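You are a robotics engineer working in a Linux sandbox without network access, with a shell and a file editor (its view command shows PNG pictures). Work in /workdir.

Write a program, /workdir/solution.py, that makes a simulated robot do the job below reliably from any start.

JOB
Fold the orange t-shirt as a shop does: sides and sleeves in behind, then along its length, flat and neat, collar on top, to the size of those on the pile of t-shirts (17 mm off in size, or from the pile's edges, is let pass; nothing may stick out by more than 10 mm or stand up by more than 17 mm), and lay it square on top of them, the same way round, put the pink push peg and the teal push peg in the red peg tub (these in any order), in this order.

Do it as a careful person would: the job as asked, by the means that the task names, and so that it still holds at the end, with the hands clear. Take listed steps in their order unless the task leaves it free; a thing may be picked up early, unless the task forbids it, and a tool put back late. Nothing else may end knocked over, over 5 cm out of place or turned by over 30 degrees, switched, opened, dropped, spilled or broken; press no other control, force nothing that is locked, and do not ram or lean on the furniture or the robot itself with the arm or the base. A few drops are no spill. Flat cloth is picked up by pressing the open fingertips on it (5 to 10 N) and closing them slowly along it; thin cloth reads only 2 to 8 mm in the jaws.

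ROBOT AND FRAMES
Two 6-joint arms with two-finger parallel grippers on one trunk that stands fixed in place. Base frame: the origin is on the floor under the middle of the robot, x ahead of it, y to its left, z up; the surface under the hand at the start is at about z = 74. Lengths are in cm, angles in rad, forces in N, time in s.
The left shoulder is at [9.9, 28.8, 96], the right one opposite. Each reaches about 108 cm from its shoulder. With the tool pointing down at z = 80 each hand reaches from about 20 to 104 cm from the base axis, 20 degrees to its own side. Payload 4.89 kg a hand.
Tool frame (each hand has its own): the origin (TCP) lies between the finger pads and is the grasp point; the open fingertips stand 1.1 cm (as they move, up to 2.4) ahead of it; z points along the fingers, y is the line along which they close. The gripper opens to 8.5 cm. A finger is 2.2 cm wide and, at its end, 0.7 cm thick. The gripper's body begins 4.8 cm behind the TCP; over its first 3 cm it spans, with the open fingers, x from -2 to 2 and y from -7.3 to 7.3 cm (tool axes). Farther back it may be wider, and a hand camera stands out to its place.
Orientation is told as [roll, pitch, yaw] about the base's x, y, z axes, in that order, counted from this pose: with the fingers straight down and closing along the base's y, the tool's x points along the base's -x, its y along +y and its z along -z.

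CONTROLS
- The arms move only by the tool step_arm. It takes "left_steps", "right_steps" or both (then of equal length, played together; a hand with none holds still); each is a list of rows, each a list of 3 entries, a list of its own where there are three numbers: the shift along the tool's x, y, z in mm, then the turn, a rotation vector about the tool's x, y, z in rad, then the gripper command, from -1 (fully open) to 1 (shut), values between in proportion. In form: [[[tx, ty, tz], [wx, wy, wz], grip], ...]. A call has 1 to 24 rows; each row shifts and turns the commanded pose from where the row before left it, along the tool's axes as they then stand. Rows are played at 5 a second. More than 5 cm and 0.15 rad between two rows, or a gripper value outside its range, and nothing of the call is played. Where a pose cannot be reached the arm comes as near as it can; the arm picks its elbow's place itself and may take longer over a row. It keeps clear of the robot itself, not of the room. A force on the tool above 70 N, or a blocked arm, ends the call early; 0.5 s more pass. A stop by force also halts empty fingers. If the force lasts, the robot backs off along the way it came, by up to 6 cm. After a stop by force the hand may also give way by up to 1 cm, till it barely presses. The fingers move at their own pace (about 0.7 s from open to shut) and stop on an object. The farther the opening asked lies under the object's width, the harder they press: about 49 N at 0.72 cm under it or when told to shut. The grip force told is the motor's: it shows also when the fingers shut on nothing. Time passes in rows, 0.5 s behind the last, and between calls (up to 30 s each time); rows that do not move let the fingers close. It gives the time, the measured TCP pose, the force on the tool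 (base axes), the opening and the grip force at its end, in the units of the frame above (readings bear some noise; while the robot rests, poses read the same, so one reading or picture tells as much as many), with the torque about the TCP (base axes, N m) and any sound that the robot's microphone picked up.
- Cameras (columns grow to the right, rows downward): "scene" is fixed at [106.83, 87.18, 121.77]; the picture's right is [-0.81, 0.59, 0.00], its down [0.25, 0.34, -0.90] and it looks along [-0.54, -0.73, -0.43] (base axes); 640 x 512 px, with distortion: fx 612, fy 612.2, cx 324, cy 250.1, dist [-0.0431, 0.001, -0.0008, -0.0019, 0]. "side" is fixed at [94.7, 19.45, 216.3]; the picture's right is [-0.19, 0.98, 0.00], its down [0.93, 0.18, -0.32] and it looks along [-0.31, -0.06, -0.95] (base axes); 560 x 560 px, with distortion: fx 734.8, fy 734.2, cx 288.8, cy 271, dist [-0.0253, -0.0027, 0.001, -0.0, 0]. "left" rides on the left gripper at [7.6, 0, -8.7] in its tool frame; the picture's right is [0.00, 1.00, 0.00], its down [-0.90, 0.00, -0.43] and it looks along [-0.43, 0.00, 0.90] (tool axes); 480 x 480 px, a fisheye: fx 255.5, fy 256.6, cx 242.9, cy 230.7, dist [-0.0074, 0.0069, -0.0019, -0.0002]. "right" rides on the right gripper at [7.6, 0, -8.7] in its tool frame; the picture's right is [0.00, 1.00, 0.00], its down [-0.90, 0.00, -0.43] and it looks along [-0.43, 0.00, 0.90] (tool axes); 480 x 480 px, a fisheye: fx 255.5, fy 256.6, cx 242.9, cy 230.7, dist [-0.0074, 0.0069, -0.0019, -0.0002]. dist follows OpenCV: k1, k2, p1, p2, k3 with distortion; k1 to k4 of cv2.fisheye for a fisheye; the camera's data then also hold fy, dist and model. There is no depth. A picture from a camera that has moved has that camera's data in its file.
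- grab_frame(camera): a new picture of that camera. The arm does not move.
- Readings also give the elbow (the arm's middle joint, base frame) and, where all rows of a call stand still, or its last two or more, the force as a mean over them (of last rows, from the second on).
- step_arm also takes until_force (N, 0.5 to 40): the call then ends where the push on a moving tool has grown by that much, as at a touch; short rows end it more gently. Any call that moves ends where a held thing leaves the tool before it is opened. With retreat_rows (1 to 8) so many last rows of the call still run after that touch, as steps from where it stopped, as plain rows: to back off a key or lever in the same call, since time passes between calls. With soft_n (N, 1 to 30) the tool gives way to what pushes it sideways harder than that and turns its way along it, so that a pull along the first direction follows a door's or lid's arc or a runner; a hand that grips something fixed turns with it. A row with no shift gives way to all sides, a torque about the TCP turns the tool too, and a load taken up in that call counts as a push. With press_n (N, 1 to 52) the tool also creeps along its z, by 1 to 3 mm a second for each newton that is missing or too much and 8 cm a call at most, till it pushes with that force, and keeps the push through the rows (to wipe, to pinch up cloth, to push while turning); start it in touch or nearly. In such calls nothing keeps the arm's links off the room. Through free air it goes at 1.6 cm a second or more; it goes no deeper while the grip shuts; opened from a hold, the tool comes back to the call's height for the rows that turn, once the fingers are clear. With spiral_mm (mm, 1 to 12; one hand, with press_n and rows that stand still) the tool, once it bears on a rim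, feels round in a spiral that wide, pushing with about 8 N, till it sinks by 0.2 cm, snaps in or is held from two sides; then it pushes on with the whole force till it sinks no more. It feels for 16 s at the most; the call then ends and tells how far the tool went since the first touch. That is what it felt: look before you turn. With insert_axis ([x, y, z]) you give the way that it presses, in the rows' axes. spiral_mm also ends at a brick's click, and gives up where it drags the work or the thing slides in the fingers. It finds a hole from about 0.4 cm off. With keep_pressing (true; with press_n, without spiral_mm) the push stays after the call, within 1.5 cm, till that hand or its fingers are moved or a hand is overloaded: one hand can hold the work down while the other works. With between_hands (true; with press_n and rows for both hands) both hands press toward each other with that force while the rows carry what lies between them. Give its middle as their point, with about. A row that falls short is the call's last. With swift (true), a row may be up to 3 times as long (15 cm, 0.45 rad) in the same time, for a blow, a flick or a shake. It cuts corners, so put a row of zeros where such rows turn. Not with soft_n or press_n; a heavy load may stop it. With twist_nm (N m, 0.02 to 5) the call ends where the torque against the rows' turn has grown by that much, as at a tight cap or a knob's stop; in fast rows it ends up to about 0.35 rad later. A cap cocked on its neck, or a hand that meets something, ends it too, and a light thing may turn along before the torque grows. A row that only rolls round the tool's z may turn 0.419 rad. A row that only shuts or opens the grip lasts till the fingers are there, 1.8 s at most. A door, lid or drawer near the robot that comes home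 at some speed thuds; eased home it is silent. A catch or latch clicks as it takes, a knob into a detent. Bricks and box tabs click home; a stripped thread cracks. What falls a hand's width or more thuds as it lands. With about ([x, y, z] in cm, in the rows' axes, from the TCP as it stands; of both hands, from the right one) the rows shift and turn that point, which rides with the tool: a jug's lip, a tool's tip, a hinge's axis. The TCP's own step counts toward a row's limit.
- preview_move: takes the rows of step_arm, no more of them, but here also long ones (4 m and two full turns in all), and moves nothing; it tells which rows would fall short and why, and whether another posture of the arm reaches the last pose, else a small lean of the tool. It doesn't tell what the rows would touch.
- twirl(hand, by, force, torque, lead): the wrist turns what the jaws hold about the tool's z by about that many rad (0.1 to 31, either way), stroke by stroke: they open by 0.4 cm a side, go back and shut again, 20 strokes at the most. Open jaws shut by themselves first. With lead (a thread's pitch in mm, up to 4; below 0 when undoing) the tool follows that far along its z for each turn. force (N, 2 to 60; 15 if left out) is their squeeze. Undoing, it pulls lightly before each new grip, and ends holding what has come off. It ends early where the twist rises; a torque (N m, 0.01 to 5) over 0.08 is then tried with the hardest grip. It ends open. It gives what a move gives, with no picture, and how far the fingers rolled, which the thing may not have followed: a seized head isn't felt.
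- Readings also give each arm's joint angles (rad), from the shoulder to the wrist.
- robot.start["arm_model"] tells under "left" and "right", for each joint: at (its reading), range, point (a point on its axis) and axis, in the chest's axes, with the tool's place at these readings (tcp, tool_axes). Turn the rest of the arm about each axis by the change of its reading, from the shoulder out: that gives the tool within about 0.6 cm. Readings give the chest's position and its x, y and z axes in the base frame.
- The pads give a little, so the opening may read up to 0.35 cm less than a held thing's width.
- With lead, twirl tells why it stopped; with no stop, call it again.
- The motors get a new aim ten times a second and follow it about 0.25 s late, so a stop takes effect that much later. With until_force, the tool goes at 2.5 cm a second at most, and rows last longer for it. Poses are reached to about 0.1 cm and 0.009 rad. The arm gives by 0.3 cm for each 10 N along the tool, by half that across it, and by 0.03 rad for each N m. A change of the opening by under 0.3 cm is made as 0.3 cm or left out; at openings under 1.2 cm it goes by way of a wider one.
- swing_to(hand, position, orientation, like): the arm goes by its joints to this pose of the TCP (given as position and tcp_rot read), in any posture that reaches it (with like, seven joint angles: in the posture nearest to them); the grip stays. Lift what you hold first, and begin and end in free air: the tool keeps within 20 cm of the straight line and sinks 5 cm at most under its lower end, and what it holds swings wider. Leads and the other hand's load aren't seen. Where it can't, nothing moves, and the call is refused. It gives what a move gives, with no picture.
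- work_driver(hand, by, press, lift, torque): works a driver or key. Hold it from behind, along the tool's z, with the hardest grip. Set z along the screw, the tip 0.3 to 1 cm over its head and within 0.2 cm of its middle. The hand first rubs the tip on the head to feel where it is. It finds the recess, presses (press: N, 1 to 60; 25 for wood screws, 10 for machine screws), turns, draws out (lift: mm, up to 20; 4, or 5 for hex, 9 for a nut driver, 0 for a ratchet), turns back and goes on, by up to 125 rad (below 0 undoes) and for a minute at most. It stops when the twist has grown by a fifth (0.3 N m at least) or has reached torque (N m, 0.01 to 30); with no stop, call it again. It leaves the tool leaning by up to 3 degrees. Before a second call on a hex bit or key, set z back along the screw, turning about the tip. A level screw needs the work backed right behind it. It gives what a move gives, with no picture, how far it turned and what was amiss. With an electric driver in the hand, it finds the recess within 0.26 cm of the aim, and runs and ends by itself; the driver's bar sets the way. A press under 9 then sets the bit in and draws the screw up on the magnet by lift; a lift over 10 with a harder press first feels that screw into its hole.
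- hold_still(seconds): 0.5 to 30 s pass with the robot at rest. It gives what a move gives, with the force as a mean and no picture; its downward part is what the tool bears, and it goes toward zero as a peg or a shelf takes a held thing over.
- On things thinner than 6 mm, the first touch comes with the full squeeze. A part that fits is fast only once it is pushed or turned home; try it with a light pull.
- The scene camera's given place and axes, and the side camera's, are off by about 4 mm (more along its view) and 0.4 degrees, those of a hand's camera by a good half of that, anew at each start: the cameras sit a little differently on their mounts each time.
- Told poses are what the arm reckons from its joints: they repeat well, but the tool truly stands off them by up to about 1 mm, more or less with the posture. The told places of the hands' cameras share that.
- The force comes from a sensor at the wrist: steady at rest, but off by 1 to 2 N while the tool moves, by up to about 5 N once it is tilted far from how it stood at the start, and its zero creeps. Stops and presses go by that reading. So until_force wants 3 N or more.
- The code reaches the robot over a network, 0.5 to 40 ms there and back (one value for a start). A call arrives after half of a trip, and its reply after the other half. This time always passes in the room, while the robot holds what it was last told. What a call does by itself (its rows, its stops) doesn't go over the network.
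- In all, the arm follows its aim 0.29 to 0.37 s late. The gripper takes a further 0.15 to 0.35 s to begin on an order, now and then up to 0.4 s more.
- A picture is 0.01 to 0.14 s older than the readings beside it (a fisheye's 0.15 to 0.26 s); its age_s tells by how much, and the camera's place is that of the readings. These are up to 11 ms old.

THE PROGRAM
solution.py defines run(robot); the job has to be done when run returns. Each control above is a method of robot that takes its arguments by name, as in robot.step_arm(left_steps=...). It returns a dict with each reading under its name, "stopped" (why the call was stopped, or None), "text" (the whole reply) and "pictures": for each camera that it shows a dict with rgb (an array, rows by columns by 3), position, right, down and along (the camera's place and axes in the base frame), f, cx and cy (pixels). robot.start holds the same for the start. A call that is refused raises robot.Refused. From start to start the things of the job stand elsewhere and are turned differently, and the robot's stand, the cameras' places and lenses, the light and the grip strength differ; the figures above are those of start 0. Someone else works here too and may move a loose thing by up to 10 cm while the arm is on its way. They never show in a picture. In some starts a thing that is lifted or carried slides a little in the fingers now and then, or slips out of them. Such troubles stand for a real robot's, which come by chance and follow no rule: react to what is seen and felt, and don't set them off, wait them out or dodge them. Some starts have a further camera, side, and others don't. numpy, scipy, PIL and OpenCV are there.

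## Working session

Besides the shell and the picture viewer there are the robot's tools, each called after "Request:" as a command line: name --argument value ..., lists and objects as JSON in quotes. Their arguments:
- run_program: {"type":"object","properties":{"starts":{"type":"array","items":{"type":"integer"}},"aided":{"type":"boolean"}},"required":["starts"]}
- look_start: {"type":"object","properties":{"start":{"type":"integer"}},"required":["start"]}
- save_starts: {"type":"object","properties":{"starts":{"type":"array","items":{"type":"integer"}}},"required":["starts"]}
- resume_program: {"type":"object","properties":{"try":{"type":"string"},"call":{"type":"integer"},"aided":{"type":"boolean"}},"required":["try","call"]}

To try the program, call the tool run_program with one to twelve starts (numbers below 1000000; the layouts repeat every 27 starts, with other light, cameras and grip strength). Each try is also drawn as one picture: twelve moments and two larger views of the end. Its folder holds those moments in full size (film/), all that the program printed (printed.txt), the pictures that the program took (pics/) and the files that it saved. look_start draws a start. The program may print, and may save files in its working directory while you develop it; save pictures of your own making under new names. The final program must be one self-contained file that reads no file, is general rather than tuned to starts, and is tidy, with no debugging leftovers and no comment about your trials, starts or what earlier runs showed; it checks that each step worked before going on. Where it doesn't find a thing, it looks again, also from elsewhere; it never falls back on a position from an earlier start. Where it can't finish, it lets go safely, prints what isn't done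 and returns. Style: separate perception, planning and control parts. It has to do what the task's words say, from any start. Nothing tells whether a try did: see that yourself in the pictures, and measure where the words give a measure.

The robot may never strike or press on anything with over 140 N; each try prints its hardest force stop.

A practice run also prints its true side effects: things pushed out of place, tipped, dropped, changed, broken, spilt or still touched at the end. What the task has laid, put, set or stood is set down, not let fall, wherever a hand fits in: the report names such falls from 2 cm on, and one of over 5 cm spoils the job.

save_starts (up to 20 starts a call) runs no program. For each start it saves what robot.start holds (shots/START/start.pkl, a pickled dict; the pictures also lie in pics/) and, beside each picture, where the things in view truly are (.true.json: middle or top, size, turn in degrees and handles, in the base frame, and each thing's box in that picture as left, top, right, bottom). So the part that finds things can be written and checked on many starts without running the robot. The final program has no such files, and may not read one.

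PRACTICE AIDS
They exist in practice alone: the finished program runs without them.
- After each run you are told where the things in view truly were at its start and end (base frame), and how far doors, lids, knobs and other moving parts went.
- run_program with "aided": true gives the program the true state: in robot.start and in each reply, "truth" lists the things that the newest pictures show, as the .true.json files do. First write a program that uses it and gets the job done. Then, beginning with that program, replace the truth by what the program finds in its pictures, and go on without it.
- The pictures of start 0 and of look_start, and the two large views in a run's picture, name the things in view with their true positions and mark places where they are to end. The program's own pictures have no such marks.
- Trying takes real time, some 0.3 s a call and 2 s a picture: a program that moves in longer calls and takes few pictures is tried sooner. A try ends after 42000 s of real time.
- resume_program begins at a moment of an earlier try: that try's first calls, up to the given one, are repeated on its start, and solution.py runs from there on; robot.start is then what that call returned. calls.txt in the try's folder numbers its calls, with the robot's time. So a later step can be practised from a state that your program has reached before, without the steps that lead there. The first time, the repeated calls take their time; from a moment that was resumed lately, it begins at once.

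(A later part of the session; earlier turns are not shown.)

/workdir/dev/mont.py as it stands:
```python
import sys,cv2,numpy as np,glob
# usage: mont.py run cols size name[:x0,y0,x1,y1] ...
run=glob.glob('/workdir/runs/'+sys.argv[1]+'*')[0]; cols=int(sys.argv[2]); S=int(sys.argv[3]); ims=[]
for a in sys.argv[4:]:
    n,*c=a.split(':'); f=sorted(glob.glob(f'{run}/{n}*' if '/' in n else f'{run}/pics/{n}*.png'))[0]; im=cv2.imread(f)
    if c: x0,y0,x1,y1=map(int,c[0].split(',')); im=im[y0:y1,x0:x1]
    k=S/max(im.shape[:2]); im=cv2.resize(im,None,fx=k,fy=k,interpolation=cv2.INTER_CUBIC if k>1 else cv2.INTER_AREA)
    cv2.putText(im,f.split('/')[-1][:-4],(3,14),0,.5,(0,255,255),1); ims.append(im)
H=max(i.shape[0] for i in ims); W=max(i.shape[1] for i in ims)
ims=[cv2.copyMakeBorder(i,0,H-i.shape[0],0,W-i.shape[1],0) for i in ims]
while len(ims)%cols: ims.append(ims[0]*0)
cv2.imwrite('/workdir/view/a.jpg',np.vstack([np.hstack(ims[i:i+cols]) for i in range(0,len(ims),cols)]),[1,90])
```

Request:
run_program --starts '[0,5,7,13,18,21]' --aided true

```text
start 0: the program ran to its end; ended at 100 s after 92 calls; force stops 0; side effects: none; picture: runs/007_start0/film.png
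truly, at the start (base frame, cm): orange t-shirt middle [72.7, 5.3, 74.2], its own corners (two of the hem, then the upper outer ends) [[47.7, 19.0, 74.2], [51.7, -14.0, 74.2], [87.1, -18.4, 74.3], [81.1, 31.7, 74.3]], the middle of its top edge [92.8, 7.7, 74.2], 100% lying open; pink push peg middle [55.0, 38.9, 74.8], turned 28.0 degrees; red peg tub top [71.6, 47.3, 74.4], turned -126.0 degrees; teal push peg middle [51.9, -24.8, 74.8], turned -50.0 degrees; red peg tub middle [71.6, 47.3, 76.5], turned -126.0 degrees
truly, at the end (base frame, cm): orange t-shirt middle [73.2, -41.1, 82.3], its own corners (two of the hem, then the upper outer ends) [[79.8, -32.0, 81.1], [79.6, -38.1, 80.4], [77.8, -35.9, 83.5], [79.4, -39.5, 82.5]], the middle of its top edge [83.4, -39.0, 83.5], 24% lying open; pink push peg middle [55.0, 38.9, 74.8], turned 28.0 degrees; red peg tub top [71.6, 47.3, 74.4], turned -126.0 degrees; teal push peg middle [51.9, -24.8, 74.8], turned -50.0 degrees; folded blue t-shirt middle [73.6, -40.4, 79.2], turned -60.0 degrees; folded yellow t-shirt middle [73.7, -40.1, 77.1], turned -58.0 degrees; folded green t-shirt middle [73.6, -40.9, 75.0], turned -61.0 degrees; red peg tub middle [71.6, 47.3, 76.5], turned -126.0 degrees
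-0.4, 0.4, -0.7] w8.53 g0 | r [51.52, 3.46, 76.76] [-0.16, 0.005, 1.709] F[2.0, 0.4, 9.1] w0.41 g48
# C5 T2352 own [[16.6, 2.9, 2.3], [16.9, -9.1, 1.3], [14.0, 2.8, 1.8], [12.4, -1.7, 0.8]] cor [[18.1, -9.8, 3.3], [18.1, 9.1, 4.7], [-0.5, 8.4, 1.9], [-0.9, -8.1, 2.2]] neck [19.5, -0.2, 0.5] mid [8.8, -0.2, 1.4] top 4.7 0.26 {}
lift t=86.5  | l [49.68, 22.97, 98.11] [0.004, 0.002, -0.677] F[-0.4, 0.2, -0.6] w8.53 g0 | r [68.54, 5.74, 106.6] [-0.391, 0.0, 1.707] F[-0.9, 0.1, -0.9] w0.41 g48
# C6 T2463 own [[19.7, 3.2, 8.6], [15.5, -2.3, 9.5], [22.2, 2.2, 15.3], [20.6, -2.2, 16.6]] cor [[24.3, -9.6, 14.2], [23.4, 7.8, 12.8], [14.2, 6.2, 28.6], [13.3, -4.5, 29.5]] neck [25.2, -3.8, 12.9] mid [19.3, -0.3, 21.1] top 32.8 0.12 {}
carry t=89.6  | l [49.69, 22.96, 98.11] [0.002, 0.002, -0.677] F[-0.5, -0.1, -0.2] w8.53 g0 | r [80.97, -36.18, 107.32] [-0.501, 0.002, 2.094] F[-0.5, -0.2, -0.2] w0.41 g49
# P1 T2548 own [[21.5, 3.9, 2.9], [17.6, -1.0, 3.8], [24.2, 2.2, 9.5], [22.5, -1.8, 10.4]] cor [[26.9, -8.9, 8.7], [25.6, 8.0, 7.3], [16.1, 6.0, 22.8], [15.0, -4.2, 23.6]] neck [26.6, -3.9, 7.4] mid [21.2, -0.1, 15.4] top 27.3 0.12 {}
lay t=92.4  | l [49.68, 22.97, 98.11] [0.002, 0.002, -0.677] F[-0.6, 0.0, -0.2] w8.53 g0 | r [71.85, -41.39, 90.06] [-0.696, -0.005, 2.098] F[0.0, -0.3, 0.6] w0.41 g48
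# P2 T2733 own [[21.6, 4.0, 0.2], [18.3, -0.6, 0.2], [22.5, 2.5, 1.9], [20.9, -1.6, 2.0]] cor [[24.2, -9.9, -2.0], [24.0, 8.7, -1.0], [7.1, 6.3, 4.8], [6.4, -4.4, 4.4]] neck [26.9, -1.6, -0.7] mid [15.8, -0.3, 3.0] top 9.9 0.21 {}
lay t=94.8  | l [49.68, 22.98, 98.11] [0.002, 0.002, -0.677] F[-0.6, 0.1, -0.2] w8.53 g0 | r [64.07, -45.81, 83.62] [-0.7, 0.003, 2.096] F[0.0, 0.4, 0.8] w0.41 g48
# P3 T2818 own [[20.7, 4.2, 1.4], [17.8, -1.0, 0.2], [17.0, 1.8, 3.6], [16.8, -2.2, 2.4]] cor [[17.5, -11.7, 1.1], [20.0, 8.8, 1.9], [3.5, 7.7, 0.1], [1.4, -5.0, 2.1]] neck [20.3, -3.6, 3.9] mid [10.6, -0.3, 2.0] top 5.8 0.24 {}
open t=97.2  | l [49.67, 22.98, 98.11] [0.002, 0.002, -0.677] F[-0.4, 0.0, -0.4] w8.53 g0 | r [60.57, -47.98, 91.06] [-0.702, -0.002, 2.094] F[-0.6, 0.1, 0.2] w2.58 g0
park t=100.3  | l [49.68, 22.98, 98.11] [0.004, 0.002, -0.677] F[-0.4, -0.3, -0.1] w8.53 g0 | r [68.88, -43.05, 106.15] [-0.002, -0.3, 0.522] F[-0.3, -0.2, 0.2] w8.53 g0
# P4 T2874 own [[21.0, 4.2, 0.9], [17.8, -1.0, 0.2], [17.3, 1.8, 3.3], [16.9, -2.1, 2.3]] cor [[17.8, -11.8, 0.4], [20.6, 8.6, 1.5], [3.5, 7.7, 0.1], [0.6, -3.6, 2.2]] neck [20.6, -3.7, 3.3] mid [10.8, -0.4, 2.1] top 5.6 0.24 {}

start 5: the program ran to its end; ended at 88 s after 90 calls; force stops 0; side effects: none; picture: runs/007_start5/film.png
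truly, at the start (base frame, cm): orange t-shirt middle [68.6, 5.1, 74.2], its own corners (two of the hem, then the upper outer ends) [[43.6, 18.8, 74.2], [47.7, -14.3, 74.2], [83.1, -18.6, 74.3], [76.9, 31.5, 74.3]], the middle of its top edge [88.7, 7.5, 74.2], 100% lying open; pink push peg middle [56.0, 49.1, 74.8], turned -80.0 degrees; red peg tub top [77.8, 42.5, 74.4], turned -104.0 degrees; teal push peg middle [64.8, -17.4, 74.8], turned -157.0 degrees; red peg tub middle [77.8, 42.5, 76.5], turned -104.0 degrees; folded blue t-shirt middle [65.6, -40.3, 79.2], turned -60.0 degrees; folded yellow t-shirt middle [65.8, -40.0, 77.1], turned -59.0 degrees
truly, at the end (base frame, cm): orange t-shirt middle [64.9, -40.2, 82.5], its own corners (two of the hem, then the upper outer ends) [[70.2, -33.2, 80.4], [68.5, -39.7, 80.4], [70.4, -34.8, 83.0], [71.8, -38.8, 82.2]], the middle of its top edge [75.2, -39.3, 84.2], 23% lying open; pink push peg middle [56.0, 49.1, 74.8], turned -80.0 degrees; red peg tub top [77.8, 42.5, 74.4], turned -104.0 degrees; teal push peg middle [64.8, -17.4, 74.8], turned -157.0 degrees; folded blue t-shirt middle [65.6, -40.3, 79.2], turned -60.0 degrees; folded yellow t-shirt middle [65.8, -40.0, 77.1], turned -59.0 degrees; folded green t-shirt middle [65.7, -40.9, 75.0], turned -62.0 degrees; red peg tub middle [77.8, 42.5, 76.5], turned -104.0 degrees
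3] F[0.4, 1.3, -0.7] w2.96 g0 | r [48.11, 3.27, 78.77] [-0.602, -0.131, 1.789] F[-0.6, -0.2, -0.6] w0.36 g53
# C4 T2120 own [[20.0, 4.8, 0.2], [20.1, -5.3, 0.6], [15.5, 3.6, 1.8], [15.6, -2.4, 1.0]] cor [[20.0, -10.4, 2.1], [20.5, 10.0, 1.4], [1.9, 9.8, 3.1], [0.8, -8.1, 3.5]] neck [21.4, 0.1, 0.2] mid [10.7, 0.5, 1.6] top 5.5 0.27 {}
lift t=73.8  | l [43.51, 23.76, 94.29] [0.312, -0.279, -1.524] F[0.2, 1.2, -0.6] w2.96 g0 | r [66.12, 6.14, 107.29] [-0.403, -0.002, 1.704] F[-0.6, 0.0, -1.2] w0.36 g53
# C6 T2226 own [[20.1, 3.9, 9.2], [15.7, -1.9, 10.0], [23.8, 2.6, 15.1], [22.0, -2.8, 15.2]] cor [[25.3, -8.8, 14.2], [26.0, 7.8, 12.8], [15.5, 6.0, 28.3], [16.3, -5.2, 30.7]] neck [28.0, -1.3, 13.4] mid [21.0, 0.3, 21.4] top 33.9 0.11 {}
carry t=76.9  | l [43.51, 23.76, 94.29] [0.313, -0.281, -1.524] F[0.4, 1.3, -0.1] w2.96 g0 | r [72.95, -36.09, 107.5] [-0.497, 0.007, 2.096] F[-0.9, 0.3, -1.3] w0.36 g53
# P1 T2319 own [[20.7, 4.4, 3.0], [15.8, 0.0, 3.8], [24.5, 2.2, 8.8], [22.2, -2.6, 9.2]] cor [[26.3, -8.6, 8.6], [27.2, 7.7, 7.2], [15.9, 6.2, 21.8], [16.0, -5.2, 24.2]] neck [28.6, -1.7, 7.8] mid [21.3, 0.3, 15.3] top 27.8 0.12 {}
lay t=79.8  | l [43.51, 23.77, 94.29] [0.313, -0.281, -1.524] F[0.2, 1.3, -0.1] w2.96 g0 | r [64.02, -41.13, 90.02] [-0.698, 0.0, 2.1] F[-0.7, 0.2, 0.0] w0.36 g53
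# P2 T2409 own [[20.6, 3.5, 0.2], [16.3, -1.0, 0.2], [23.9, 2.3, 0.9], [21.4, -2.2, 0.7]] cor [[23.6, -9.4, -3.0], [25.6, 8.0, -3.2], [8.3, 6.4, 3.0], [6.6, -3.3, 4.5]] neck [27.8, -2.4, -0.2] mid [16.8, 0.4, 2.9] top 10.3 0.2 {}
lay t=82.2  | l [43.51, 23.77, 94.29] [0.313, -0.281, -1.524] F[0.4, 1.5, -0.2] w2.96 g0 | r [56.29, -45.64, 83.67] [-0.707, 0.002, 2.091] F[0.0, 0.8, 0.8] w0.36 g52
# P3 T2488 own [[18.9, 3.9, 0.2], [14.3, -0.9, 0.2], [18.1, 2.3, 3.1], [17.4, -1.8, 2.2]] cor [[19.1, -9.6, 1.1], [20.4, 8.8, 1.2], [4.3, 7.7, 0.9], [1.8, -4.3, 1.9]] neck [19.8, -4.2, 4.6] mid [10.8, 0.5, 2.2] top 5.6 0.23 {}
open t=84.6  | l [43.51, 23.77, 94.29] [0.313, -0.279, -1.523] F[0.6, 1.3, -0.3] w2.96 g0 | r [52.83, -47.73, 91.04] [-0.698, -0.002, 2.091] F[-1.3, 0.5, -0.3] w2.64 g0
park t=87.7  | l [43.51, 23.77, 94.29] [0.313, -0.279, -1.523] F[0.4, 1.5, -0.3] w2.96 g0 | r [60.83, -42.96, 106.16] [0.003, -0.297, 0.525] F[-0.8, -0.5, -0.2] w8.52 g0
# P4 T2604 own [[19.0, 3.8, 0.2], [14.3, -0.9, 0.2], [18.4, 2.4, 2.8], [17.6, -1.8, 2.0]] cor [[19.2, -9.6, 1.0], [20.7, 9.2, 0.7], [4.5, 7.7, 1.1], [-0.9, -1.6, 1.8]] neck [20.3, -3.9, 4.0] mid [10.9, 0.4, 2.3] top 5.8 0.23 {}

start 7: the program ran to its end; ended at 73 s after 71 calls; force stops 0; side effects: none; picture: runs/007_start7/film.png
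truly, at the start (base frame, cm): orange t-shirt middle [72.5, -3.7, 74.2], its own corners (two of the hem, then the upper outer ends) [[46.7, 8.5, 74.2], [52.7, -24.3, 74.2], [88.3, -26.5, 74.3], [79.2, 23.2, 74.3]], the middle of its top edge [92.5, 0.0, 74.2], 100% lying open; pink push peg middle [50.5, 42.0, 74.8], turned 116.0 degrees; red peg tub top [56.1, 25.1, 74.4], turned -108.0 degrees; teal push peg middle [48.3, -32.7, 74.8], turned 98.0 degrees; red peg tub middle [56.1, 25.1, 76.5], turned -108.0 degrees; folded blue t-shirt middle [72.8, -46.8, 79.2], turned -70.0 degrees; folded yellow t-shirt middle [73.1, -46.4, 77.1], turned -69.0 degrees; folded green t-shirt middle [72.8, -46.9, 75.0], turned -71.0 degrees
truly, at the end (base frame, cm): orange t-shirt middle [74.1, -46.7, 82.4], its own corners (two of the hem, then the upper outer ends) [[73.1, -44.7, 80.4], [76.6, -49.7, 81.3], [82.4, -50.3, 80.3], [80.6, -40.5, 80.3]], the middle of its top edge [81.5, -44.5, 80.4], 24% lying open; pink push peg middle [50.5, 42.0, 74.8], turned 116.0 degrees; red peg tub top [56.1, 25.1, 74.4], turned -108.0 degrees; teal push peg middle [48.3, -32.7, 74.8], turned 98.0 degrees; folded blue t-shirt middle [72.7, -46.8, 79.2], turned -70.0 degrees; folded yellow t-shirt middle [73.1, -46.4, 77.1], turned -69.0 degrees; red peg tub middle [56.1, 25.1, 76.5], turned -108.0 degrees; folded green t-shirt middle [72.8, -46.9, 75.0], turned -71.0 degrees
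1.6, -2.8, 0.2], [33.2, 4.8, 0.6], [32.9, -4.6, 0.1]] cor [[39.8, -8.7, 0.7], [40.0, 8.2, 1.8], [1.6, 8.2, 1.3], [1.7, -7.9, 1.3]] neck [40.5, -0.6, 1.1] mid [22.7, 0.1, 0.7] top 2.6 0.47 {}
lift t=58.4  | l [56.37, 10.89, 102.04] [0.005, -0.007, 0.192] F[0.0, -0.2, 0.3] w8.52 g0 | r [73.04, -2.63, 98.9] [-0.297, 0.005, 1.766] F[0.2, -1.8, -0.6] w0.44 g8
# C1 T1574 own [[16.8, 3.3, 0.2], [19.9, -6.1, 0.3], [25.9, -2.0, 0.1], [25.7, 2.1, 0.1]] cor [[33.2, -2.7, 3.8], [30.7, 8.1, 3.7], [16.1, 3.8, 0.7], [19.0, -6.6, 0.7]] neck [24.8, -0.1, 3.1] mid [24.3, 0.1, 10.8] top 24.6 0.14 {}
up t=59.8  | l [56.37, 10.89, 102.04] [0.005, -0.007, 0.192] F[0.1, -0.2, 0.2] w8.52 g0 | r [72.97, -2.74, 107.23] [-0.401, -0.003, 1.766] F[0.1, -1.8, -0.6] w0.44 g8
carry t=62.6  | l [56.37, 10.87, 102.06] [0.005, -0.007, 0.19] F[0.3, -0.1, 0.1] w8.52 g0 | r [80.79, -43.93, 107.42] [-0.496, 0.0, 1.923] F[-0.4, -2.0, -0.4] w0.44 g7
# P1 T1695 own [[14.2, 2.7, 1.7], [15.7, -4.1, 2.5], [22.2, -2.4, 1.9], [21.0, 3.9, 1.4]] cor [[29.6, -3.3, 6.0], [29.2, 7.2, 7.1], [14.4, 3.9, 5.0], [14.7, -4.4, 2.9]] neck [22.2, 0.1, 5.6] mid [21.2, 0.2, 13.1] top 26.9 0.13 {}
lay t=65.4  | l [56.36, 10.89, 102.05] [0.005, -0.007, 0.192] F[0.2, 0.0, 0.0] w8.52 g0 | r [70.75, -47.54, 89.99] [-0.7, 0.0, 1.92] F[0.2, -2.8, 0.9] w0.44 g7
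# P2 T1811 own [[14.3, 1.9, 0.2], [15.3, -4.2, 0.2], [22.2, -5.8, 0.1], [21.0, 3.1, 0.1]] cor [[24.8, -7.6, -1.1], [23.9, 9.8, 0.2], [9.3, 4.2, 7.5], [10.7, -7.4, 5.8]] neck [23.6, -1.2, -1.6] mid [18.4, -0.1, 2.7] top 9.6 0.21 {}
lay t=67.7  | l [56.36, 10.89, 102.05] [0.005, -0.007, 0.192] F[-0.1, -0.2, 0.2] w8.52 g0 | r [62.36, -50.64, 83.62] [-0.702, 0.0, 1.92] F[0.6, -2.6, 0.9] w0.44 g7
# P3 T1891 own [[12.5, 1.9, 0.2], [13.9, -4.0, 1.2], [19.3, -6.6, 0.1], [20.9, 3.3, 0.1]] cor [[23.0, -5.7, 1.6], [18.7, 11.4, 0.6], [1.1, 3.5, 2.6], [3.5, -7.6, 1.8]] neck [20.1, -0.8, 0.2] mid [12.4, -0.3, 2.3] top 5.7 0.24 {}
open t=70.1  | l [56.36, 10.89, 102.04] [0.005, -0.007, 0.192] F[-0.1, -0.4, -0.1] w8.52 g0 | r [58.52, -51.96, 91.07] [-0.7, 0.0, 1.92] F[-0.2, -2.9, 0.5] w2.64 g0
park t=73.2  | l [56.36, 10.9, 102.05] [0.005, -0.007, 0.192] F[0.1, -0.2, 0.3] w8.52 g0 | r [67.66, -48.65, 106.13] [-0.003, -0.295, 0.352] F[-0.3, -1.6, 0.2] w8.52 g0
# P4 T1968 own [[12.5, 1.9, 0.2], [14.0, -4.0, 1.1], [19.3, -6.6, 0.1], [20.9, 3.3, 0.1]] cor [[23.2, -6.0, 1.3], [19.5, 11.1, 1.0], [1.5, 3.5, 2.6], [3.6, -7.6, 1.8]] neck [20.4, -0.8, 0.2] mid [12.7, -0.4, 2.2] top 5.7 0.24 {}

start 13: the program ran to its end; ended at 91 s after 91 calls; force stops 0; side effects: none; picture: runs/007_start13/film.png
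truly, at the start (base frame, cm): orange t-shirt middle [73.6, 0.1, 74.2], its own corners (two of the hem, then the upper outer ends) [[48.6, 13.8, 74.2], [52.6, -19.3, 74.2], [88.1, -23.6, 74.3], [81.9, 26.5, 74.3]], the middle of its top edge [93.7, 2.5, 74.2], 100% lying open; pink push peg middle [65.1, 23.0, 74.8], turned 18.0 degrees; red peg tub top [73.7, 40.9, 74.4], turned -101.0 degrees; teal push peg middle [58.5, -38.5, 74.8], turned 85.0 degrees; red peg tub middle [73.7, 40.9, 76.5], turned -101.0 degrees; folded blue t-shirt middle [76.8, -43.2, 79.2], turned -59.0 degrees; folded yellow t-shirt middle [76.9, -43.0, 77.1], turned -58.0 degrees
truly, at the end (base frame, cm): orange t-shirt middle [77.2, -42.8, 82.9], its own corners (two of the hem, then the upper outer ends) [[78.7, -38.7, 81.7], [79.8, -43.6, 80.4], [82.1, -36.4, 80.9], [81.7, -40.3, 81.8]], the middle of its top edge [85.4, -40.1, 81.8], 21% lying open; pink push peg middle [65.1, 23.0, 74.8], turned 18.0 degrees; red peg tub top [73.7, 40.9, 74.4], turned -101.0 degrees; teal push peg middle [58.5, -38.5, 74.8], turned 85.0 degrees; folded blue t-shirt middle [76.8, -43.2, 79.2], turned -59.0 degrees; folded yellow t-shirt middle [76.9, -43.0, 77.1], turned -58.0 degrees; folded green t-shirt middle [76.8, -43.8, 75.0], turned -61.0 degrees; red peg tub middle [73.7, 40.9, 76.5], turned -101.0 degrees
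 F[0.0, 0.0, -0.5] w8.51 g0 | r [42.39, -2.27, 75.61] [-0.804, 0.002, 1.576] F[2.4, -0.4, -0.6] w0.32 g54
# C5 T2022 own [[19.4, 6.3, 0.3], [19.5, -7.5, 0.8], [15.2, 3.1, 1.6], [14.6, -2.0, 0.7]] cor [[19.5, -10.2, 2.3], [19.3, 10.3, 2.3], [0.0, 8.5, 1.4], [-0.2, -8.6, 0.4]] neck [20.7, -0.5, 0.4] mid [9.9, -0.0, 1.2] top 3.8 0.28 {}
lift t=76.3  | l [44.2, 17.52, 97.99] [0.004, -0.002, -0.798] F[0.1, -0.1, -0.6] w8.51 g0 | r [61.18, -2.2, 107.16] [-0.4, -0.007, 1.578] F[0.5, -0.3, -1.6] w0.29 g54
# C6 T2101 own [[16.4, 3.4, 7.6], [14.1, -2.6, 8.2], [22.5, 2.4, 12.5], [20.5, -1.8, 14.9]] cor [[27.4, -6.8, 12.9], [24.4, 8.0, 12.5], [14.8, 5.6, 28.6], [14.9, -5.4, 27.8]] neck [24.7, -2.1, 11.7] mid [19.8, 0.1, 19.9] top 32.4 0.12 {}
carry t=79.5  | l [44.18, 17.53, 97.98] [0.004, -0.002, -0.798] F[0.2, -0.2, -1.3] w8.51 g0 | r [84.09, -38.91, 107.37] [-0.498, 0.0, 2.112] F[1.1, 0.1, -1.3] w0.32 g55
# P1 T2158 own [[17.0, 3.3, 1.5], [14.3, -1.1, 2.3], [23.2, 1.9, 5.8], [21.2, -1.5, 8.4]] cor [[28.6, -4.8, 6.7], [25.8, 7.5, 6.3], [16.2, 5.6, 22.2], [16.0, -5.6, 21.8]] neck [24.7, -2.4, 5.7] mid [20.9, 0.2, 13.8] top 26.5 0.12 {}
lay t=82.7  | l [44.13, 17.58, 97.98] [0.004, -0.002, -0.798] F[0.0, 0.1, -0.4] w8.51 g0 | r [75.08, -44.17, 90.09] [-0.7, 0.0, 2.112] F[2.2, -0.2, -0.9] w0.29 g55
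# P2 T2294 own [[17.2, 2.2, 0.1], [14.4, -2.2, 0.2], [22.8, 1.4, -0.3], [21.2, -0.9, 1.3]] cor [[28.8, -5.9, 0.2], [23.7, 8.3, -0.1], [10.0, 4.2, 3.8], [9.7, -6.6, 3.6]] neck [25.6, -2.8, -2.1] mid [18.1, -0.5, 3.2] top 9.2 0.18 {}
lay t=85.0  | l [44.13, 17.58, 97.98] [0.004, -0.002, -0.798] F[-0.1, -0.2, 0.0] w8.51 g0 | r [67.35, -48.88, 83.63] [-0.704, -0.002, 2.112] F[2.1, -0.2, -0.6] w0.29 g55
# P3 T2369 own [[15.2, 2.9, 1.7], [13.8, -1.9, 0.3], [19.4, 3.1, 1.1], [16.9, -0.0, 1.9]] cor [[21.2, -6.2, 2.1], [19.5, 10.1, 0.1], [1.3, 3.1, 2.1], [4.6, -8.0, 0.7]] neck [20.2, -1.8, 2.0] mid [11.6, 0.1, 2.7] top 6.3 0.21 {}
open t=87.5  | l [44.13, 17.58, 97.98] [0.004, -0.002, -0.798] F[0.4, -0.5, -0.8] w8.51 g0 | r [64.01, -50.87, 91.01] [-0.694, 0.002, 2.112] F[1.5, 0.0, -1.3] w2.60 g0
park t=90.6  | l [44.13, 17.58, 97.98] [0.004, -0.002, -0.798] F[0.4, -0.4, -0.9] w8.51 g0 | r [72.07, -45.97, 106.27] [0.0, -0.3, 0.541] F[0.8, -0.2, -0.3] w8.47 g0
# P4 T2448 own [[15.4, 2.9, 1.5], [13.8, -1.9, 0.2], [19.5, 3.1, 0.7], [17.1, -0.0, 1.6]] cor [[22.0, -5.9, 4.7], [19.6, 10.0, -0.1], [0.7, 2.0, 2.5], [4.7, -8.0, 0.6]] neck [20.4, -1.8, 1.6] mid [12.0, 0.1, 2.7] top 6.2 0.21 {}

start 18: the program ran to its end; ended at 84 s after 90 calls; force stops 0; side effects: none; picture: runs/007_start18/film.png
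truly, at the start (base frame, cm): orange t-shirt middle [73.6, -4.9, 74.2], its own corners (two of the hem, then the upper outer ends) [[48.6, 8.8, 74.2], [52.7, -24.3, 74.2], [88.1, -28.6, 74.3], [81.9, 21.5, 74.3]], the middle of its top edge [93.7, -2.5, 74.2], 100% lying open; pink push peg middle [59.1, 25.6, 74.8], turned -120.0 degrees; red peg tub top [76.7, 36.0, 74.4], turned -127.0 degrees; teal push peg middle [68.5, -26.1, 74.8], turned 161.0 degrees; red peg tub middle [76.7, 36.0, 76.5], turned -127.0 degrees; folded blue t-shirt middle [69.5, -47.5, 79.2], turned -82.0 degrees
truly, at the end (base frame, cm): orange t-shirt middle [69.1, -47.3, 82.4], its own corners (two of the hem, then the upper outer ends) [[73.7, -44.7, 80.4], [71.8, -49.2, 80.4], [76.1, -44.7, 82.7], [76.0, -48.5, 81.2]], the middle of its top edge [78.6, -50.1, 83.4], 23% lying open; pink push peg middle [59.1, 25.6, 74.8], turned -120.0 degrees; red peg tub top [76.7, 36.0, 74.4], turned -127.0 degrees; teal push peg middle [68.5, -26.1, 74.8], turned 161.0 degrees; folded blue t-shirt middle [69.5, -47.5, 79.2], turned -82.0 degrees; folded yellow t-shirt middle [70.2, -46.4, 77.1], turned -81.0 degrees; folded green t-shirt middle [69.7, -47.1, 75.0], turned -83.0 degrees; red peg tub middle [76.7, 36.0, 76.5], turned -127.0 degrees
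.6, -0.1, -0.4] w3.00 g0 | r [52.8, -6.98, 78.83] [-0.609, -0.124, 1.789] F[0.9, -0.6, -2.0] w0.36 g52
# C4 T2108 own [[19.5, 6.9, 0.6], [17.6, -5.6, 0.2], [15.8, 2.4, 2.0], [15.5, -2.4, 1.4]] cor [[18.7, -11.3, 1.7], [19.8, 9.9, 1.5], [2.1, 9.5, 3.5], [0.3, -8.2, 3.3]] neck [20.9, -0.7, 0.2] mid [10.6, -0.1, 1.7] top 5.3 0.27 {}
lift t=70.7  | l [48.21, 13.65, 94.22] [0.313, -0.286, -1.536] F[-0.7, -0.2, -0.3] w3.00 g0 | r [71.04, -4.32, 107.15] [-0.4, 0.002, 1.699] F[0.1, -0.1, -2.1] w0.36 g52
# C6 T2191 own [[17.1, 3.5, 8.5], [17.5, -1.6, 9.2], [24.2, 2.5, 14.8], [22.7, -2.1, 14.5]] cor [[24.7, -9.5, 13.9], [27.0, 8.4, 13.2], [16.6, 6.7, 28.5], [15.1, -3.7, 29.3]] neck [28.6, -1.8, 13.4] mid [21.3, 0.3, 20.9] top 33.5 0.12 {}
carry t=73.7  | l [48.21, 13.66, 94.22] [0.313, -0.286, -1.536] F[-0.8, -0.1, -0.9] w3.00 g0 | r [77.83, -46.37, 107.2] [-0.499, 0.002, 1.71] F[-0.4, 0.8, -1.5] w0.36 g52
# P1 T2305 own [[15.9, 3.1, 2.4], [16.5, -1.7, 2.9], [23.4, 2.7, 8.3], [22.0, -1.8, 8.1]] cor [[25.3, -8.8, 7.9], [25.3, 8.5, 6.7], [15.4, 5.9, 22.2], [14.6, -4.0, 22.9]] neck [27.7, -1.4, 7.2] mid [20.6, 0.3, 14.7] top 27.3 0.11 {}
lay t=76.5  | l [48.21, 13.65, 94.22] [0.313, -0.286, -1.536] F[-1.0, -0.3, -0.5] w3.00 g0 | r [67.65, -47.64, 90.09] [-0.696, -0.007, 1.71] F[0.6, 0.3, -0.9] w0.36 g52
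# P2 T2369 own [[16.2, 2.3, 0.2], [14.6, -1.8, 0.1], [23.2, 2.3, 0.9], [21.7, -1.2, 0.6]] cor [[24.9, 8.5, -2.5], [8.1, 7.1, 4.1], [6.4, -4.2, 4.3], [21.4, -10.5, -1.7]] neck [27.4, -1.2, -0.4] mid [16.3, 0.6, 3.0] top 10.1 0.2 {}
lay t=78.8  | l [48.21, 13.66, 94.22] [0.313, -0.286, -1.536] F[-0.8, -0.2, -0.3] w3.00 g0 | r [58.83, -49.06, 83.68] [-0.705, 0.0, 1.711] F[1.2, 0.7, -1.1] w0.36 g52
# P3 T2452 own [[16.0, 2.2, 0.2], [13.5, -2.0, 0.2], [18.1, 1.9, 2.9], [17.6, -1.9, 1.4]] cor [[18.3, -11.1, 1.1], [20.5, 8.1, 2.2], [4.8, 8.1, 0.5], [0.5, -3.3, 2.3]] neck [19.7, -3.9, 3.8] mid [10.9, 0.3, 2.3] top 5.9 0.23 {}
open t=81.2  | l [48.2, 13.65, 94.23] [0.313, -0.286, -1.536] F[-0.9, 0.2, -0.3] w3.00 g0 | r [54.82, -49.52, 91.01] [-0.696, 0.003, 1.71] F[0.3, 0.9, -1.3] w2.64 g0
park t=84.2  | l [48.21, 13.66, 94.22] [0.313, -0.286, -1.536] F[-1.1, 0.0, -0.2] w3.00 g0 | r [64.08, -48.21, 106.14] [0.0, -0.304, 0.138] F[-0.1, 0.2, -0.9] w8.53 g0
# P4 T2512 own [[16.0, 2.2, 0.2], [13.5, -2.0, 0.2], [18.4, 1.9, 2.5], [17.7, -1.9, 1.0]] cor [[18.4, -11.1, 0.6], [21.1, 7.8, 2.1], [4.9, 8.2, 0.5], [0.9, -3.3, 1.8]] neck [20.1, -3.8, 3.2] mid [11.1, 0.3, 2.2] top 5.6 0.23 {}

start 21: the program ran to its end; ended at 101 s after 92 calls; force stops 0; side effects: none; picture: runs/007_start21/film.png
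truly, at the start (base frame, cm): orange t-shirt middle [67.2, 2.4, 74.2], its own corners (two of the hem, then the upper outer ends) [[42.0, 15.7, 74.2], [46.5, -17.3, 74.2], [82.0, -21.1, 74.3], [75.2, 28.9, 74.3]], the middle of its top edge [87.3, 5.1, 74.2], 100% lying open; pink push peg middle [48.4, 26.7, 74.8], turned 62.0 degrees; red peg tub top [63.1, 36.4, 74.4], turned -87.0 degrees; teal push peg middle [56.0, -22.7, 74.8], turned -6.0 degrees; red peg tub middle [63.1, 36.4, 76.5], turned -87.0 degrees; folded blue t-shirt middle [70.5, -43.4, 79.2], turned -110.0 degrees; folded yellow t-shirt middle [71.0, -43.2, 77.1], turned -109.0 degrees; folded green t-shirt middle [70.3, -43.4, 75.0], turned -112.0 degrees
truly, at the end (base frame, cm): orange t-shirt middle [70.2, -43.3, 82.4], its own corners (two of the hem, then the upper outer ends) [[75.9, -41.8, 80.4], [72.8, -43.7, 80.4], [78.1, -44.6, 81.4], [75.9, -45.3, 81.8]], the middle of its top edge [79.6, -46.1, 83.5], 25% lying open; pink push peg middle [48.4, 26.7, 74.8], turned 62.0 degrees; red peg tub top [63.1, 36.4, 74.4], turned -87.0 degrees; teal push peg middle [56.0, -22.7, 74.8], turned -6.0 degrees; folded blue t-shirt middle [70.5, -43.4, 79.2], turned -110.0 degrees; folded yellow t-shirt middle [71.0, -43.2, 77.1], turned -109.0 degrees; folded green t-shirt middle [70.3, -43.4, 75.0], turned -112.0 degrees; red peg tub middle [63.1, 36.4, 76.5], turned -87.0 degrees
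1] [-0.002, 0.004, -0.662] F[-0.7, 0.2, 0.6] w8.53 g0 | r [45.92, 0.27, 76.68] [-0.15, 0.0, 1.693] F[1.2, -0.7, 7.7] w0.57 g6
# C5 T2383 own [[17.6, 5.6, 0.2], [18.1, -5.3, 0.5], [13.8, 2.6, 2.3], [13.9, 0.2, 0.8]] cor [[18.8, -9.2, 3.4], [18.4, 9.7, 3.5], [0.1, 9.0, 1.6], [-0.5, -8.4, 2.8]] neck [19.4, 0.5, 0.2] mid [9.1, 0.4, 1.5] top 4.5 0.26 {}
lift t=86.2  | l [43.82, 20.24, 98.0] [-0.002, 0.004, -0.662] F[-0.9, 0.3, 0.7] w8.53 g0 | r [62.77, 2.29, 106.93] [-0.399, 0.0, 1.69] F[-0.5, -0.6, 0.2] w0.36 g48
# C6 T2475 own [[15.0, 4.4, 8.4], [11.9, -2.5, 8.7], [20.3, 2.7, 14.2], [20.1, 0.1, 14.9]] cor [[26.3, -6.0, 13.4], [25.3, 7.6, 13.4], [14.3, 6.4, 28.1], [13.0, -5.1, 13.6]] neck [24.3, 0.8, 12.3] mid [18.8, 0.2, 20.6] top 32.8 0.13 {}
carry t=89.8  | l [43.82, 20.22, 98.0] [-0.002, 0.004, -0.662] F[-0.7, 0.3, 0.7] w8.53 g0 | r [78.48, -46.27, 107.46] [-0.498, 0.005, 1.227] F[0.5, -0.2, 0.7] w0.36 g48
# P1 T2608 own [[16.6, 4.1, 2.6], [13.5, 0.8, 3.4], [21.8, 2.8, 7.9], [21.4, 0.5, 8.5]] cor [[27.3, 7.0, 7.7], [16.1, 6.2, 22.1], [17.4, -6.9, 23.0], [27.9, -5.3, 7.5]] neck [25.6, 0.7, 6.6] mid [20.5, 0.5, 14.8] top 27.2 0.12 {}
lay t=92.7  | l [43.82, 20.24, 98.0] [-0.003, 0.004, -0.662] F[-0.7, 0.3, 0.6] w8.53 g0 | r [68.72, -42.62, 89.99] [-0.703, -0.002, 1.215] F[0.4, -0.8, 1.3] w0.36 g48
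# P2 T2742 own [[17.3, 3.4, 0.2], [14.4, 0.7, 0.2], [22.9, 1.9, -0.2], [21.8, 0.4, 1.2]] cor [[24.7, 9.6, -2.4], [7.7, 6.1, 4.5], [6.9, -5.5, 4.5], [24.8, -9.5, -3.0]] neck [27.0, 0.6, -1.7] mid [16.4, 0.0, 2.7] top 10.0 0.22 {}
lay t=95.2  | l [43.82, 20.24, 98.0] [-0.003, 0.004, -0.662] F[-0.7, 0.3, 0.6] w8.53 g0 | r [60.2, -39.71, 83.61] [-0.701, -0.002, 1.225] F[-0.1, -1.3, 1.6] w0.36 g48
# P3 T2822 own [[16.0, 3.4, 0.2], [13.7, 0.5, 0.2], [18.8, 1.4, 1.6], [17.1, 0.0, 1.9]] cor [[19.6, 9.9, 3.3], [4.4, 8.1, 1.4], [2.4, -7.1, 1.8], [19.8, -10.1, 1.4]] neck [20.6, 0.6, 4.0] mid [10.9, -0.1, 2.2] top 6.7 0.24 {}
open t=97.7  | l [43.81, 20.24, 98.0] [-0.003, 0.004, -0.662] F[-0.9, 0.4, 0.6] w8.53 g0 | r [56.38, -38.22, 91.01] [-0.698, 0.003, 1.216] F[-0.6, -0.6, 1.7] w2.65 g0
park t=100.8  | l [43.82, 20.24, 98.0] [-0.002, 0.004, -0.662] F[-0.8, 0.3, 0.6] w8.53 g0 | r [65.38, -41.52, 106.2] [-0.004, -0.3, -0.344] F[0.3, -0.2, 0.1] w8.53 g0
# P4 T2870 own [[16.0, 3.4, 0.2], [13.7, 0.5, 0.2], [19.0, 1.5, 1.2], [17.2, 0.1, 1.6]] cor [[19.9, 10.2, 2.3], [3.3, 7.1, 1.4], [2.6, -7.3, 1.7], [20.0, -10.4, 0.8]] neck [20.9, 0.6, 3.3] mid [11.1, -0.0, 2.2] top 6.5 0.25 {}
```

```bash
cd /workdir; ls runs; ls runs/007_start0 | head -20 | tr '\n' ' '
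```

```text
003_start0
004_start0
004_start15
005_start25
006_start25
007_start0
007_start13
007_start18
007_start21
007_start5
007_start7
calls.txt film film.png pics printed.txt solution.py x_A1_left.json x_A1_left.png x_A1_right.json x_A1_right.png x_A1_scene.json x_A1_scene.png x_A1_side.json x_A1_side.png x_A2_scene.json x_A2_scene.png x_A2_side.json x_A2_side.png x_A3_side.json x_A3_side.png 
```

```bash
cd /workdir; for s in 0 5 7 13 18 21; do echo == $s; grep -E '^# (A4|B1|B4|C4)' runs/007_start$s/printed.txt | sed 's/, /,/g; s/mid.*top/top/' | cut -c1-230; done; grep -E '^# (A|B)[123]' runs/007_start0/printed.txt | sed 's/, /,/g; s/mid.*top/top/' | cut -c1-230; python3 dev/mont.py 007_start0 4 380 ./x_B1_scene.png:20,100,420,400 ./x_B4_scene.png:20,150,420,450 ./x_C1_scene.png:20,100,420,400 ./x_C4_scene.png:120,130,420,355 ./x_C6_scene.png:20,0,420,300 ./x_P1_scene.png:0,50,240,230 ./x_P4_scene.png:10,120,190,255 ./x_P4_right.png:120,120,380,315
```

```text
== 0
# A4 T605 own [[-0.0,4.9,0.2],[0.2,-15.4,0.2],[35.0,-23.8,0.2],[33.8,-2.2,0.1]] cor [[35.0,-23.8,0.2],[42.0,10.2,1.7],[0.3,10.5,1.9],[0.2,-15.4,0.2]] neck [43.3,1.6,0.2] top 2.3 0.8 {}
# B1 T808 own [[0.1,3.5,0.2],[0.1,5.5,10.2],[35.1,4.8,1.2],[33.4,-3.9,0.1]] cor [[34.4,-3.6,0.8],[44.7,8.8,2.3],[0.4,10.4,0.2],[0.1,3.5,0.2]] neck [43.0,7.9,7.1] top 16.8 0.27 {}
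# B4 T1069 own [[0.3,2.6,0.2],[0.2,-4.5,0.1],[34.4,3.2,0.5],[33.4,-4.0,0.1]] cor [[41.9,-10.2,0.8],[42.1,7.8,1.6],[0.3,8.5,1.6],[0.2,-10.1,0.4]] neck [42.9,-0.7,0.2] top 2.6 0.54 {}
# C4 T1982 own [[17.5,3.8,2.3],[17.7,-8.5,1.1],[14.9,3.5,1.7],[13.4,-1.0,1.0]] cor [[19.0,-10.0,1.6],[18.8,11.4,2.5],[0.1,9.3,2.7],[0.3,-8.6,2.7]] neck [20.5,0.6,0.2] top 4.3 0.28 {}
== 5
# A4 T609 own [[0.1,6.4,0.2],[0.4,-13.7,0.3],[35.0,-22.1,0.2],[34.7,-2.4,0.1]] cor [[35.0,-22.1,0.2],[42.4,12.0,1.3],[0.5,12.3,1.7],[0.4,-13.7,0.3]] neck [43.5,3.2,0.2] top 2.0 0.8 {}
# B1 T828 own [[-0.2,3.0,0.2],[0.0,5.6,10.3],[35.0,4.7,1.3],[34.3,-5.6,0.2]] cor [[34.3,-5.6,0.2],[44.4,8.0,12.3],[0.1,10.2,0.2],[-0.2,3.0,0.2]] neck [43.1,7.0,6.8] top 16.7 0.27 {}
# B4 T1119 own [[-0.1,0.8,0.2],[-0.0,-5.9,0.1],[34.2,2.9,0.5],[34.4,-6.4,0.1]] cor [[41.9,-10.9,1.3],[41.8,7.6,1.3],[-0.1,7.5,1.1],[0.3,-11.3,0.7]] neck [42.8,-1.3,0.2] top 2.3 0.55 {}
# C4 T2120 own [[20.0,4.8,0.2],[20.1,-5.3,0.6],[15.5,3.6,1.8],[15.6,-2.4,1.0]] cor [[20.0,-10.4,2.1],[20.5,10.0,1.4],[1.9,9.8,3.1],[0.8,-8.1,3.5]] neck [21.4,0.1,0.2] top 5.5 0.27 {}
== 7
# A4 T604 own [[0.2,4.9,0.2],[0.4,-15.4,0.2],[35.1,-23.6,0.2],[34.6,-3.5,0.1]] cor [[35.1,-23.6,0.2],[42.4,10.5,1.5],[0.3,10.7,0.7],[0.4,-15.4,0.2]] neck [43.4,1.8,0.2] top 2.1 0.81 {}
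# B1 T825 own [[-0.0,3.6,0.2],[0.0,5.9,10.1],[34.8,5.1,1.2],[34.1,-5.1,0.2]] cor [[34.1,-5.1,0.2],[44.3,8.1,12.2],[0.2,11.1,1.3],[-0.0,3.6,0.2]] neck [43.0,6.9,6.8] top 16.9 0.27 {}
# B4 T1099 own [[0.1,2.5,0.2],[-0.0,-4.3,0.1],[34.6,4.3,0.5],[34.2,-5.2,0.1]] cor [[41.8,-10.1,1.1],[41.6,9.1,1.2],[0.1,8.7,1.6],[0.1,-10.2,0.5]] neck [42.9,-0.5,0.2] top 2.1 0.55 {}
== 13
# A4 T583 own [[-0.0,4.7,0.2],[0.4,-15.4,0.3],[35.1,-23.6,0.2],[33.4,-2.1,0.1]] cor [[35.1,-23.6,0.2],[42.1,10.4,1.0],[0.4,10.8,1.6],[0.4,-15.4,0.3]] neck [43.2,1.6,0.2] top 1.9 0.8 {}
# B1 T778 own [[-0.2,2.8,0.2],[0.1,5.6,10.5],[34.9,4.7,1.2],[33.1,-3.7,0.1]] cor [[36.9,-1.5,0.5],[44.1,8.2,12.3],[0.2,10.0,0.2],[-0.2,2.8,0.2]] neck [42.9,6.8,6.9] top 16.7 0.26 {}
# B4 T1046 own [[-0.0,1.5,0.2],[0.2,-4.8,0.1],[34.1,3.8,0.5],[33.0,-3.7,0.1]] cor [[41.8,-10.0,0.9],[41.7,8.4,1.0],[-0.0,8.4,0.9],[0.3,-10.3,0.5]] neck [42.7,-0.4,0.2] top 2.7 0.54 {}
# C4 T1922 own [[19.4,6.5,0.3],[19.5,-7.2,0.8],[15.2,3.3,1.7],[14.6,-1.8,0.7]] cor [[19.7,-10.0,2.2],[19.2,10.5,2.1],[0.1,9.0,1.4],[-0.1,-8.7,0.6]] neck [20.6,-0.2,0.3] top 3.8 0.28 {}
== 18
# A4 T614 own [[-0.2,5.1,0.2],[0.2,-15.2,0.2],[34.8,-23.4,0.2],[33.9,-3.3,0.1]] cor [[34.8,-23.4,0.2],[41.9,10.8,1.3],[-0.1,10.6,0.8],[0.2,-15.2,0.2]] neck [43.0,2.0,0.2] top 2.0 0.8 {}
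# B1 T815 own [[-0.1,3.7,0.2],[-0.1,5.4,10.1],[34.7,4.2,1.6],[33.8,-5.2,0.2]] cor [[33.8,-5.2,0.2],[44.4,7.9,12.0],[0.2,10.7,0.2],[-0.1,3.7,0.2]] neck [42.9,7.3,6.6] top 16.8 0.26 {}
# B4 T1072 own [[-0.1,3.6,0.2],[-0.0,-4.7,0.1],[34.1,3.3,0.5],[33.8,-5.5,0.1]] cor [[41.8,-10.0,1.2],[41.6,8.5,1.1],[0.0,9.2,0.2],[0.0,-10.4,0.7]] neck [42.7,-0.3,0.2] top 2.3 0.55 {}
# C4 T2108 own [[19.5,6.9,0.6],[17.6,-5.6,0.2],[15.8,2.4,2.0],[15.5,-2.4,1.4]] cor [[18.7,-11.3,1.7],[19.8,9.9,1.5],[2.1,9.5,3.5],[0.3,-8.2,3.3]] neck [20.9,-0.7,0.2] top 5.3 0.27 {}
== 21
# A4 T633 own [[0.1,5.1,0.2],[0.3,-15.4,0.2],[35.1,-23.7,0.2],[34.2,-2.8,0.1]] cor [[35.1,-23.7,0.2],[42.3,10.5,1.5],[0.4,10.7,1.0],[0.3,-15.4,0.2]] neck [43.4,1.8,0.2] top 2.1 0.8 {}
# B1 T812 own [[0.2,3.8,0.2],[0.2,5.5,10.2],[35.3,4.5,1.5],[34.0,-4.4,0.1]] cor [[34.1,-4.8,0.6],[44.1,8.7,12.4],[0.5,10.9,0.2],[0.2,3.8,0.2]] neck [43.1,7.1,7.1] top 16.8 0.26 {}
# B4 T1067 own [[0.2,3.5,0.2],[0.2,-4.3,0.1],[35.0,3.4,0.5],[34.0,-4.4,0.1]] cor [[42.1,-10.0,1.2],[42.1,8.3,1.6],[0.4,9.3,0.5],[0.4,-10.0,0.5]] neck [43.0,-0.5,0.2] top 2.2 0.56 {}
# C4 T2008 own [[17.8,5.3,0.4],[18.2,-5.5,0.4],[14.4,2.4,2.4],[14.3,-0.1,1.0]] cor [[19.2,-10.1,1.6],[19.5,9.5,2.5],[0.2,8.8,2.8],[-0.1,-8.9,2.7]] neck [19.7,0.2,0.2] top 4.3 0.27 {}
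# A1 T393 own [[0.0,-5.7,10.2],[-0.1,-15.9,0.2],[34.3,-25.1,0.2],[35.0,-3.7,1.8]] cor [[45.1,-7.0,2.2],[0.0,-5.7,10.2],[-0.1,-15.9,0.2],[33.3,-25.8,0.3]] neck [43.4,-7.1,7.4] top 16.8 0.39 {}
# A2 T489 own [[0.2,0.8,1.5],[-0.1,-15.8,0.3],[34.3,-25.1,0.2],[34.0,-3.4,0.1]] cor [[34.3,-25.1,0.2],[45.1,-0.1,4.8],[0.4,1.7,6.2],[-0.1,-15.8,0.3]] neck [43.5,-3.8,1.4] top 8.1 0.59 {}
# A3 T547 own [[0.0,5.0,0.2],[0.2,-15.4,0.3],[35.0,-23.8,0.2],[33.8,-2.2,0.1]] cor [[35.0,-23.8,0.2],[43.0,9.6,1.3],[0.1,9.9,2.4],[0.2,-15.4,0.3]] neck [43.4,1.6,0.2] top 2.6 0.8 {}
# B1 T808 own [[0.1,3.5,0.2],[0.1,5.5,10.2],[35.1,4.8,1.2],[33.4,-3.9,0.1]] cor [[34.4,-3.6,0.8],[44.7,8.8,2.3],[0.4,10.4,0.2],[0.1,3.5,0.2]] neck [43.0,7.9,7.1] top 16.8 0.27 {}
# B2 T920 own [[0.2,3.4,0.2],[0.2,-1.6,1.3],[34.9,4.7,0.4],[33.4,-3.9,0.1]] cor [[42.2,-1.5,7.7],[42.4,10.0,1.0],[0.4,10.4,0.2],[0.3,-2.3,2.2]] neck [43.2,3.0,1.6] top 8.1 0.37 {}
# B3 T1013 own [[0.2,2.6,0.2],[0.1,-4.4,0.1],[34.4,3.2,0.6],[33.4,-4.0,0.1]] cor [[42.0,-9.4,2.1],[42.2,7.8,1.6],[0.3,8.6,1.6],[0.2,-9.5,2.4]] neck [42.9,-0.8,0.2] top 2.6 0.53 {}
```

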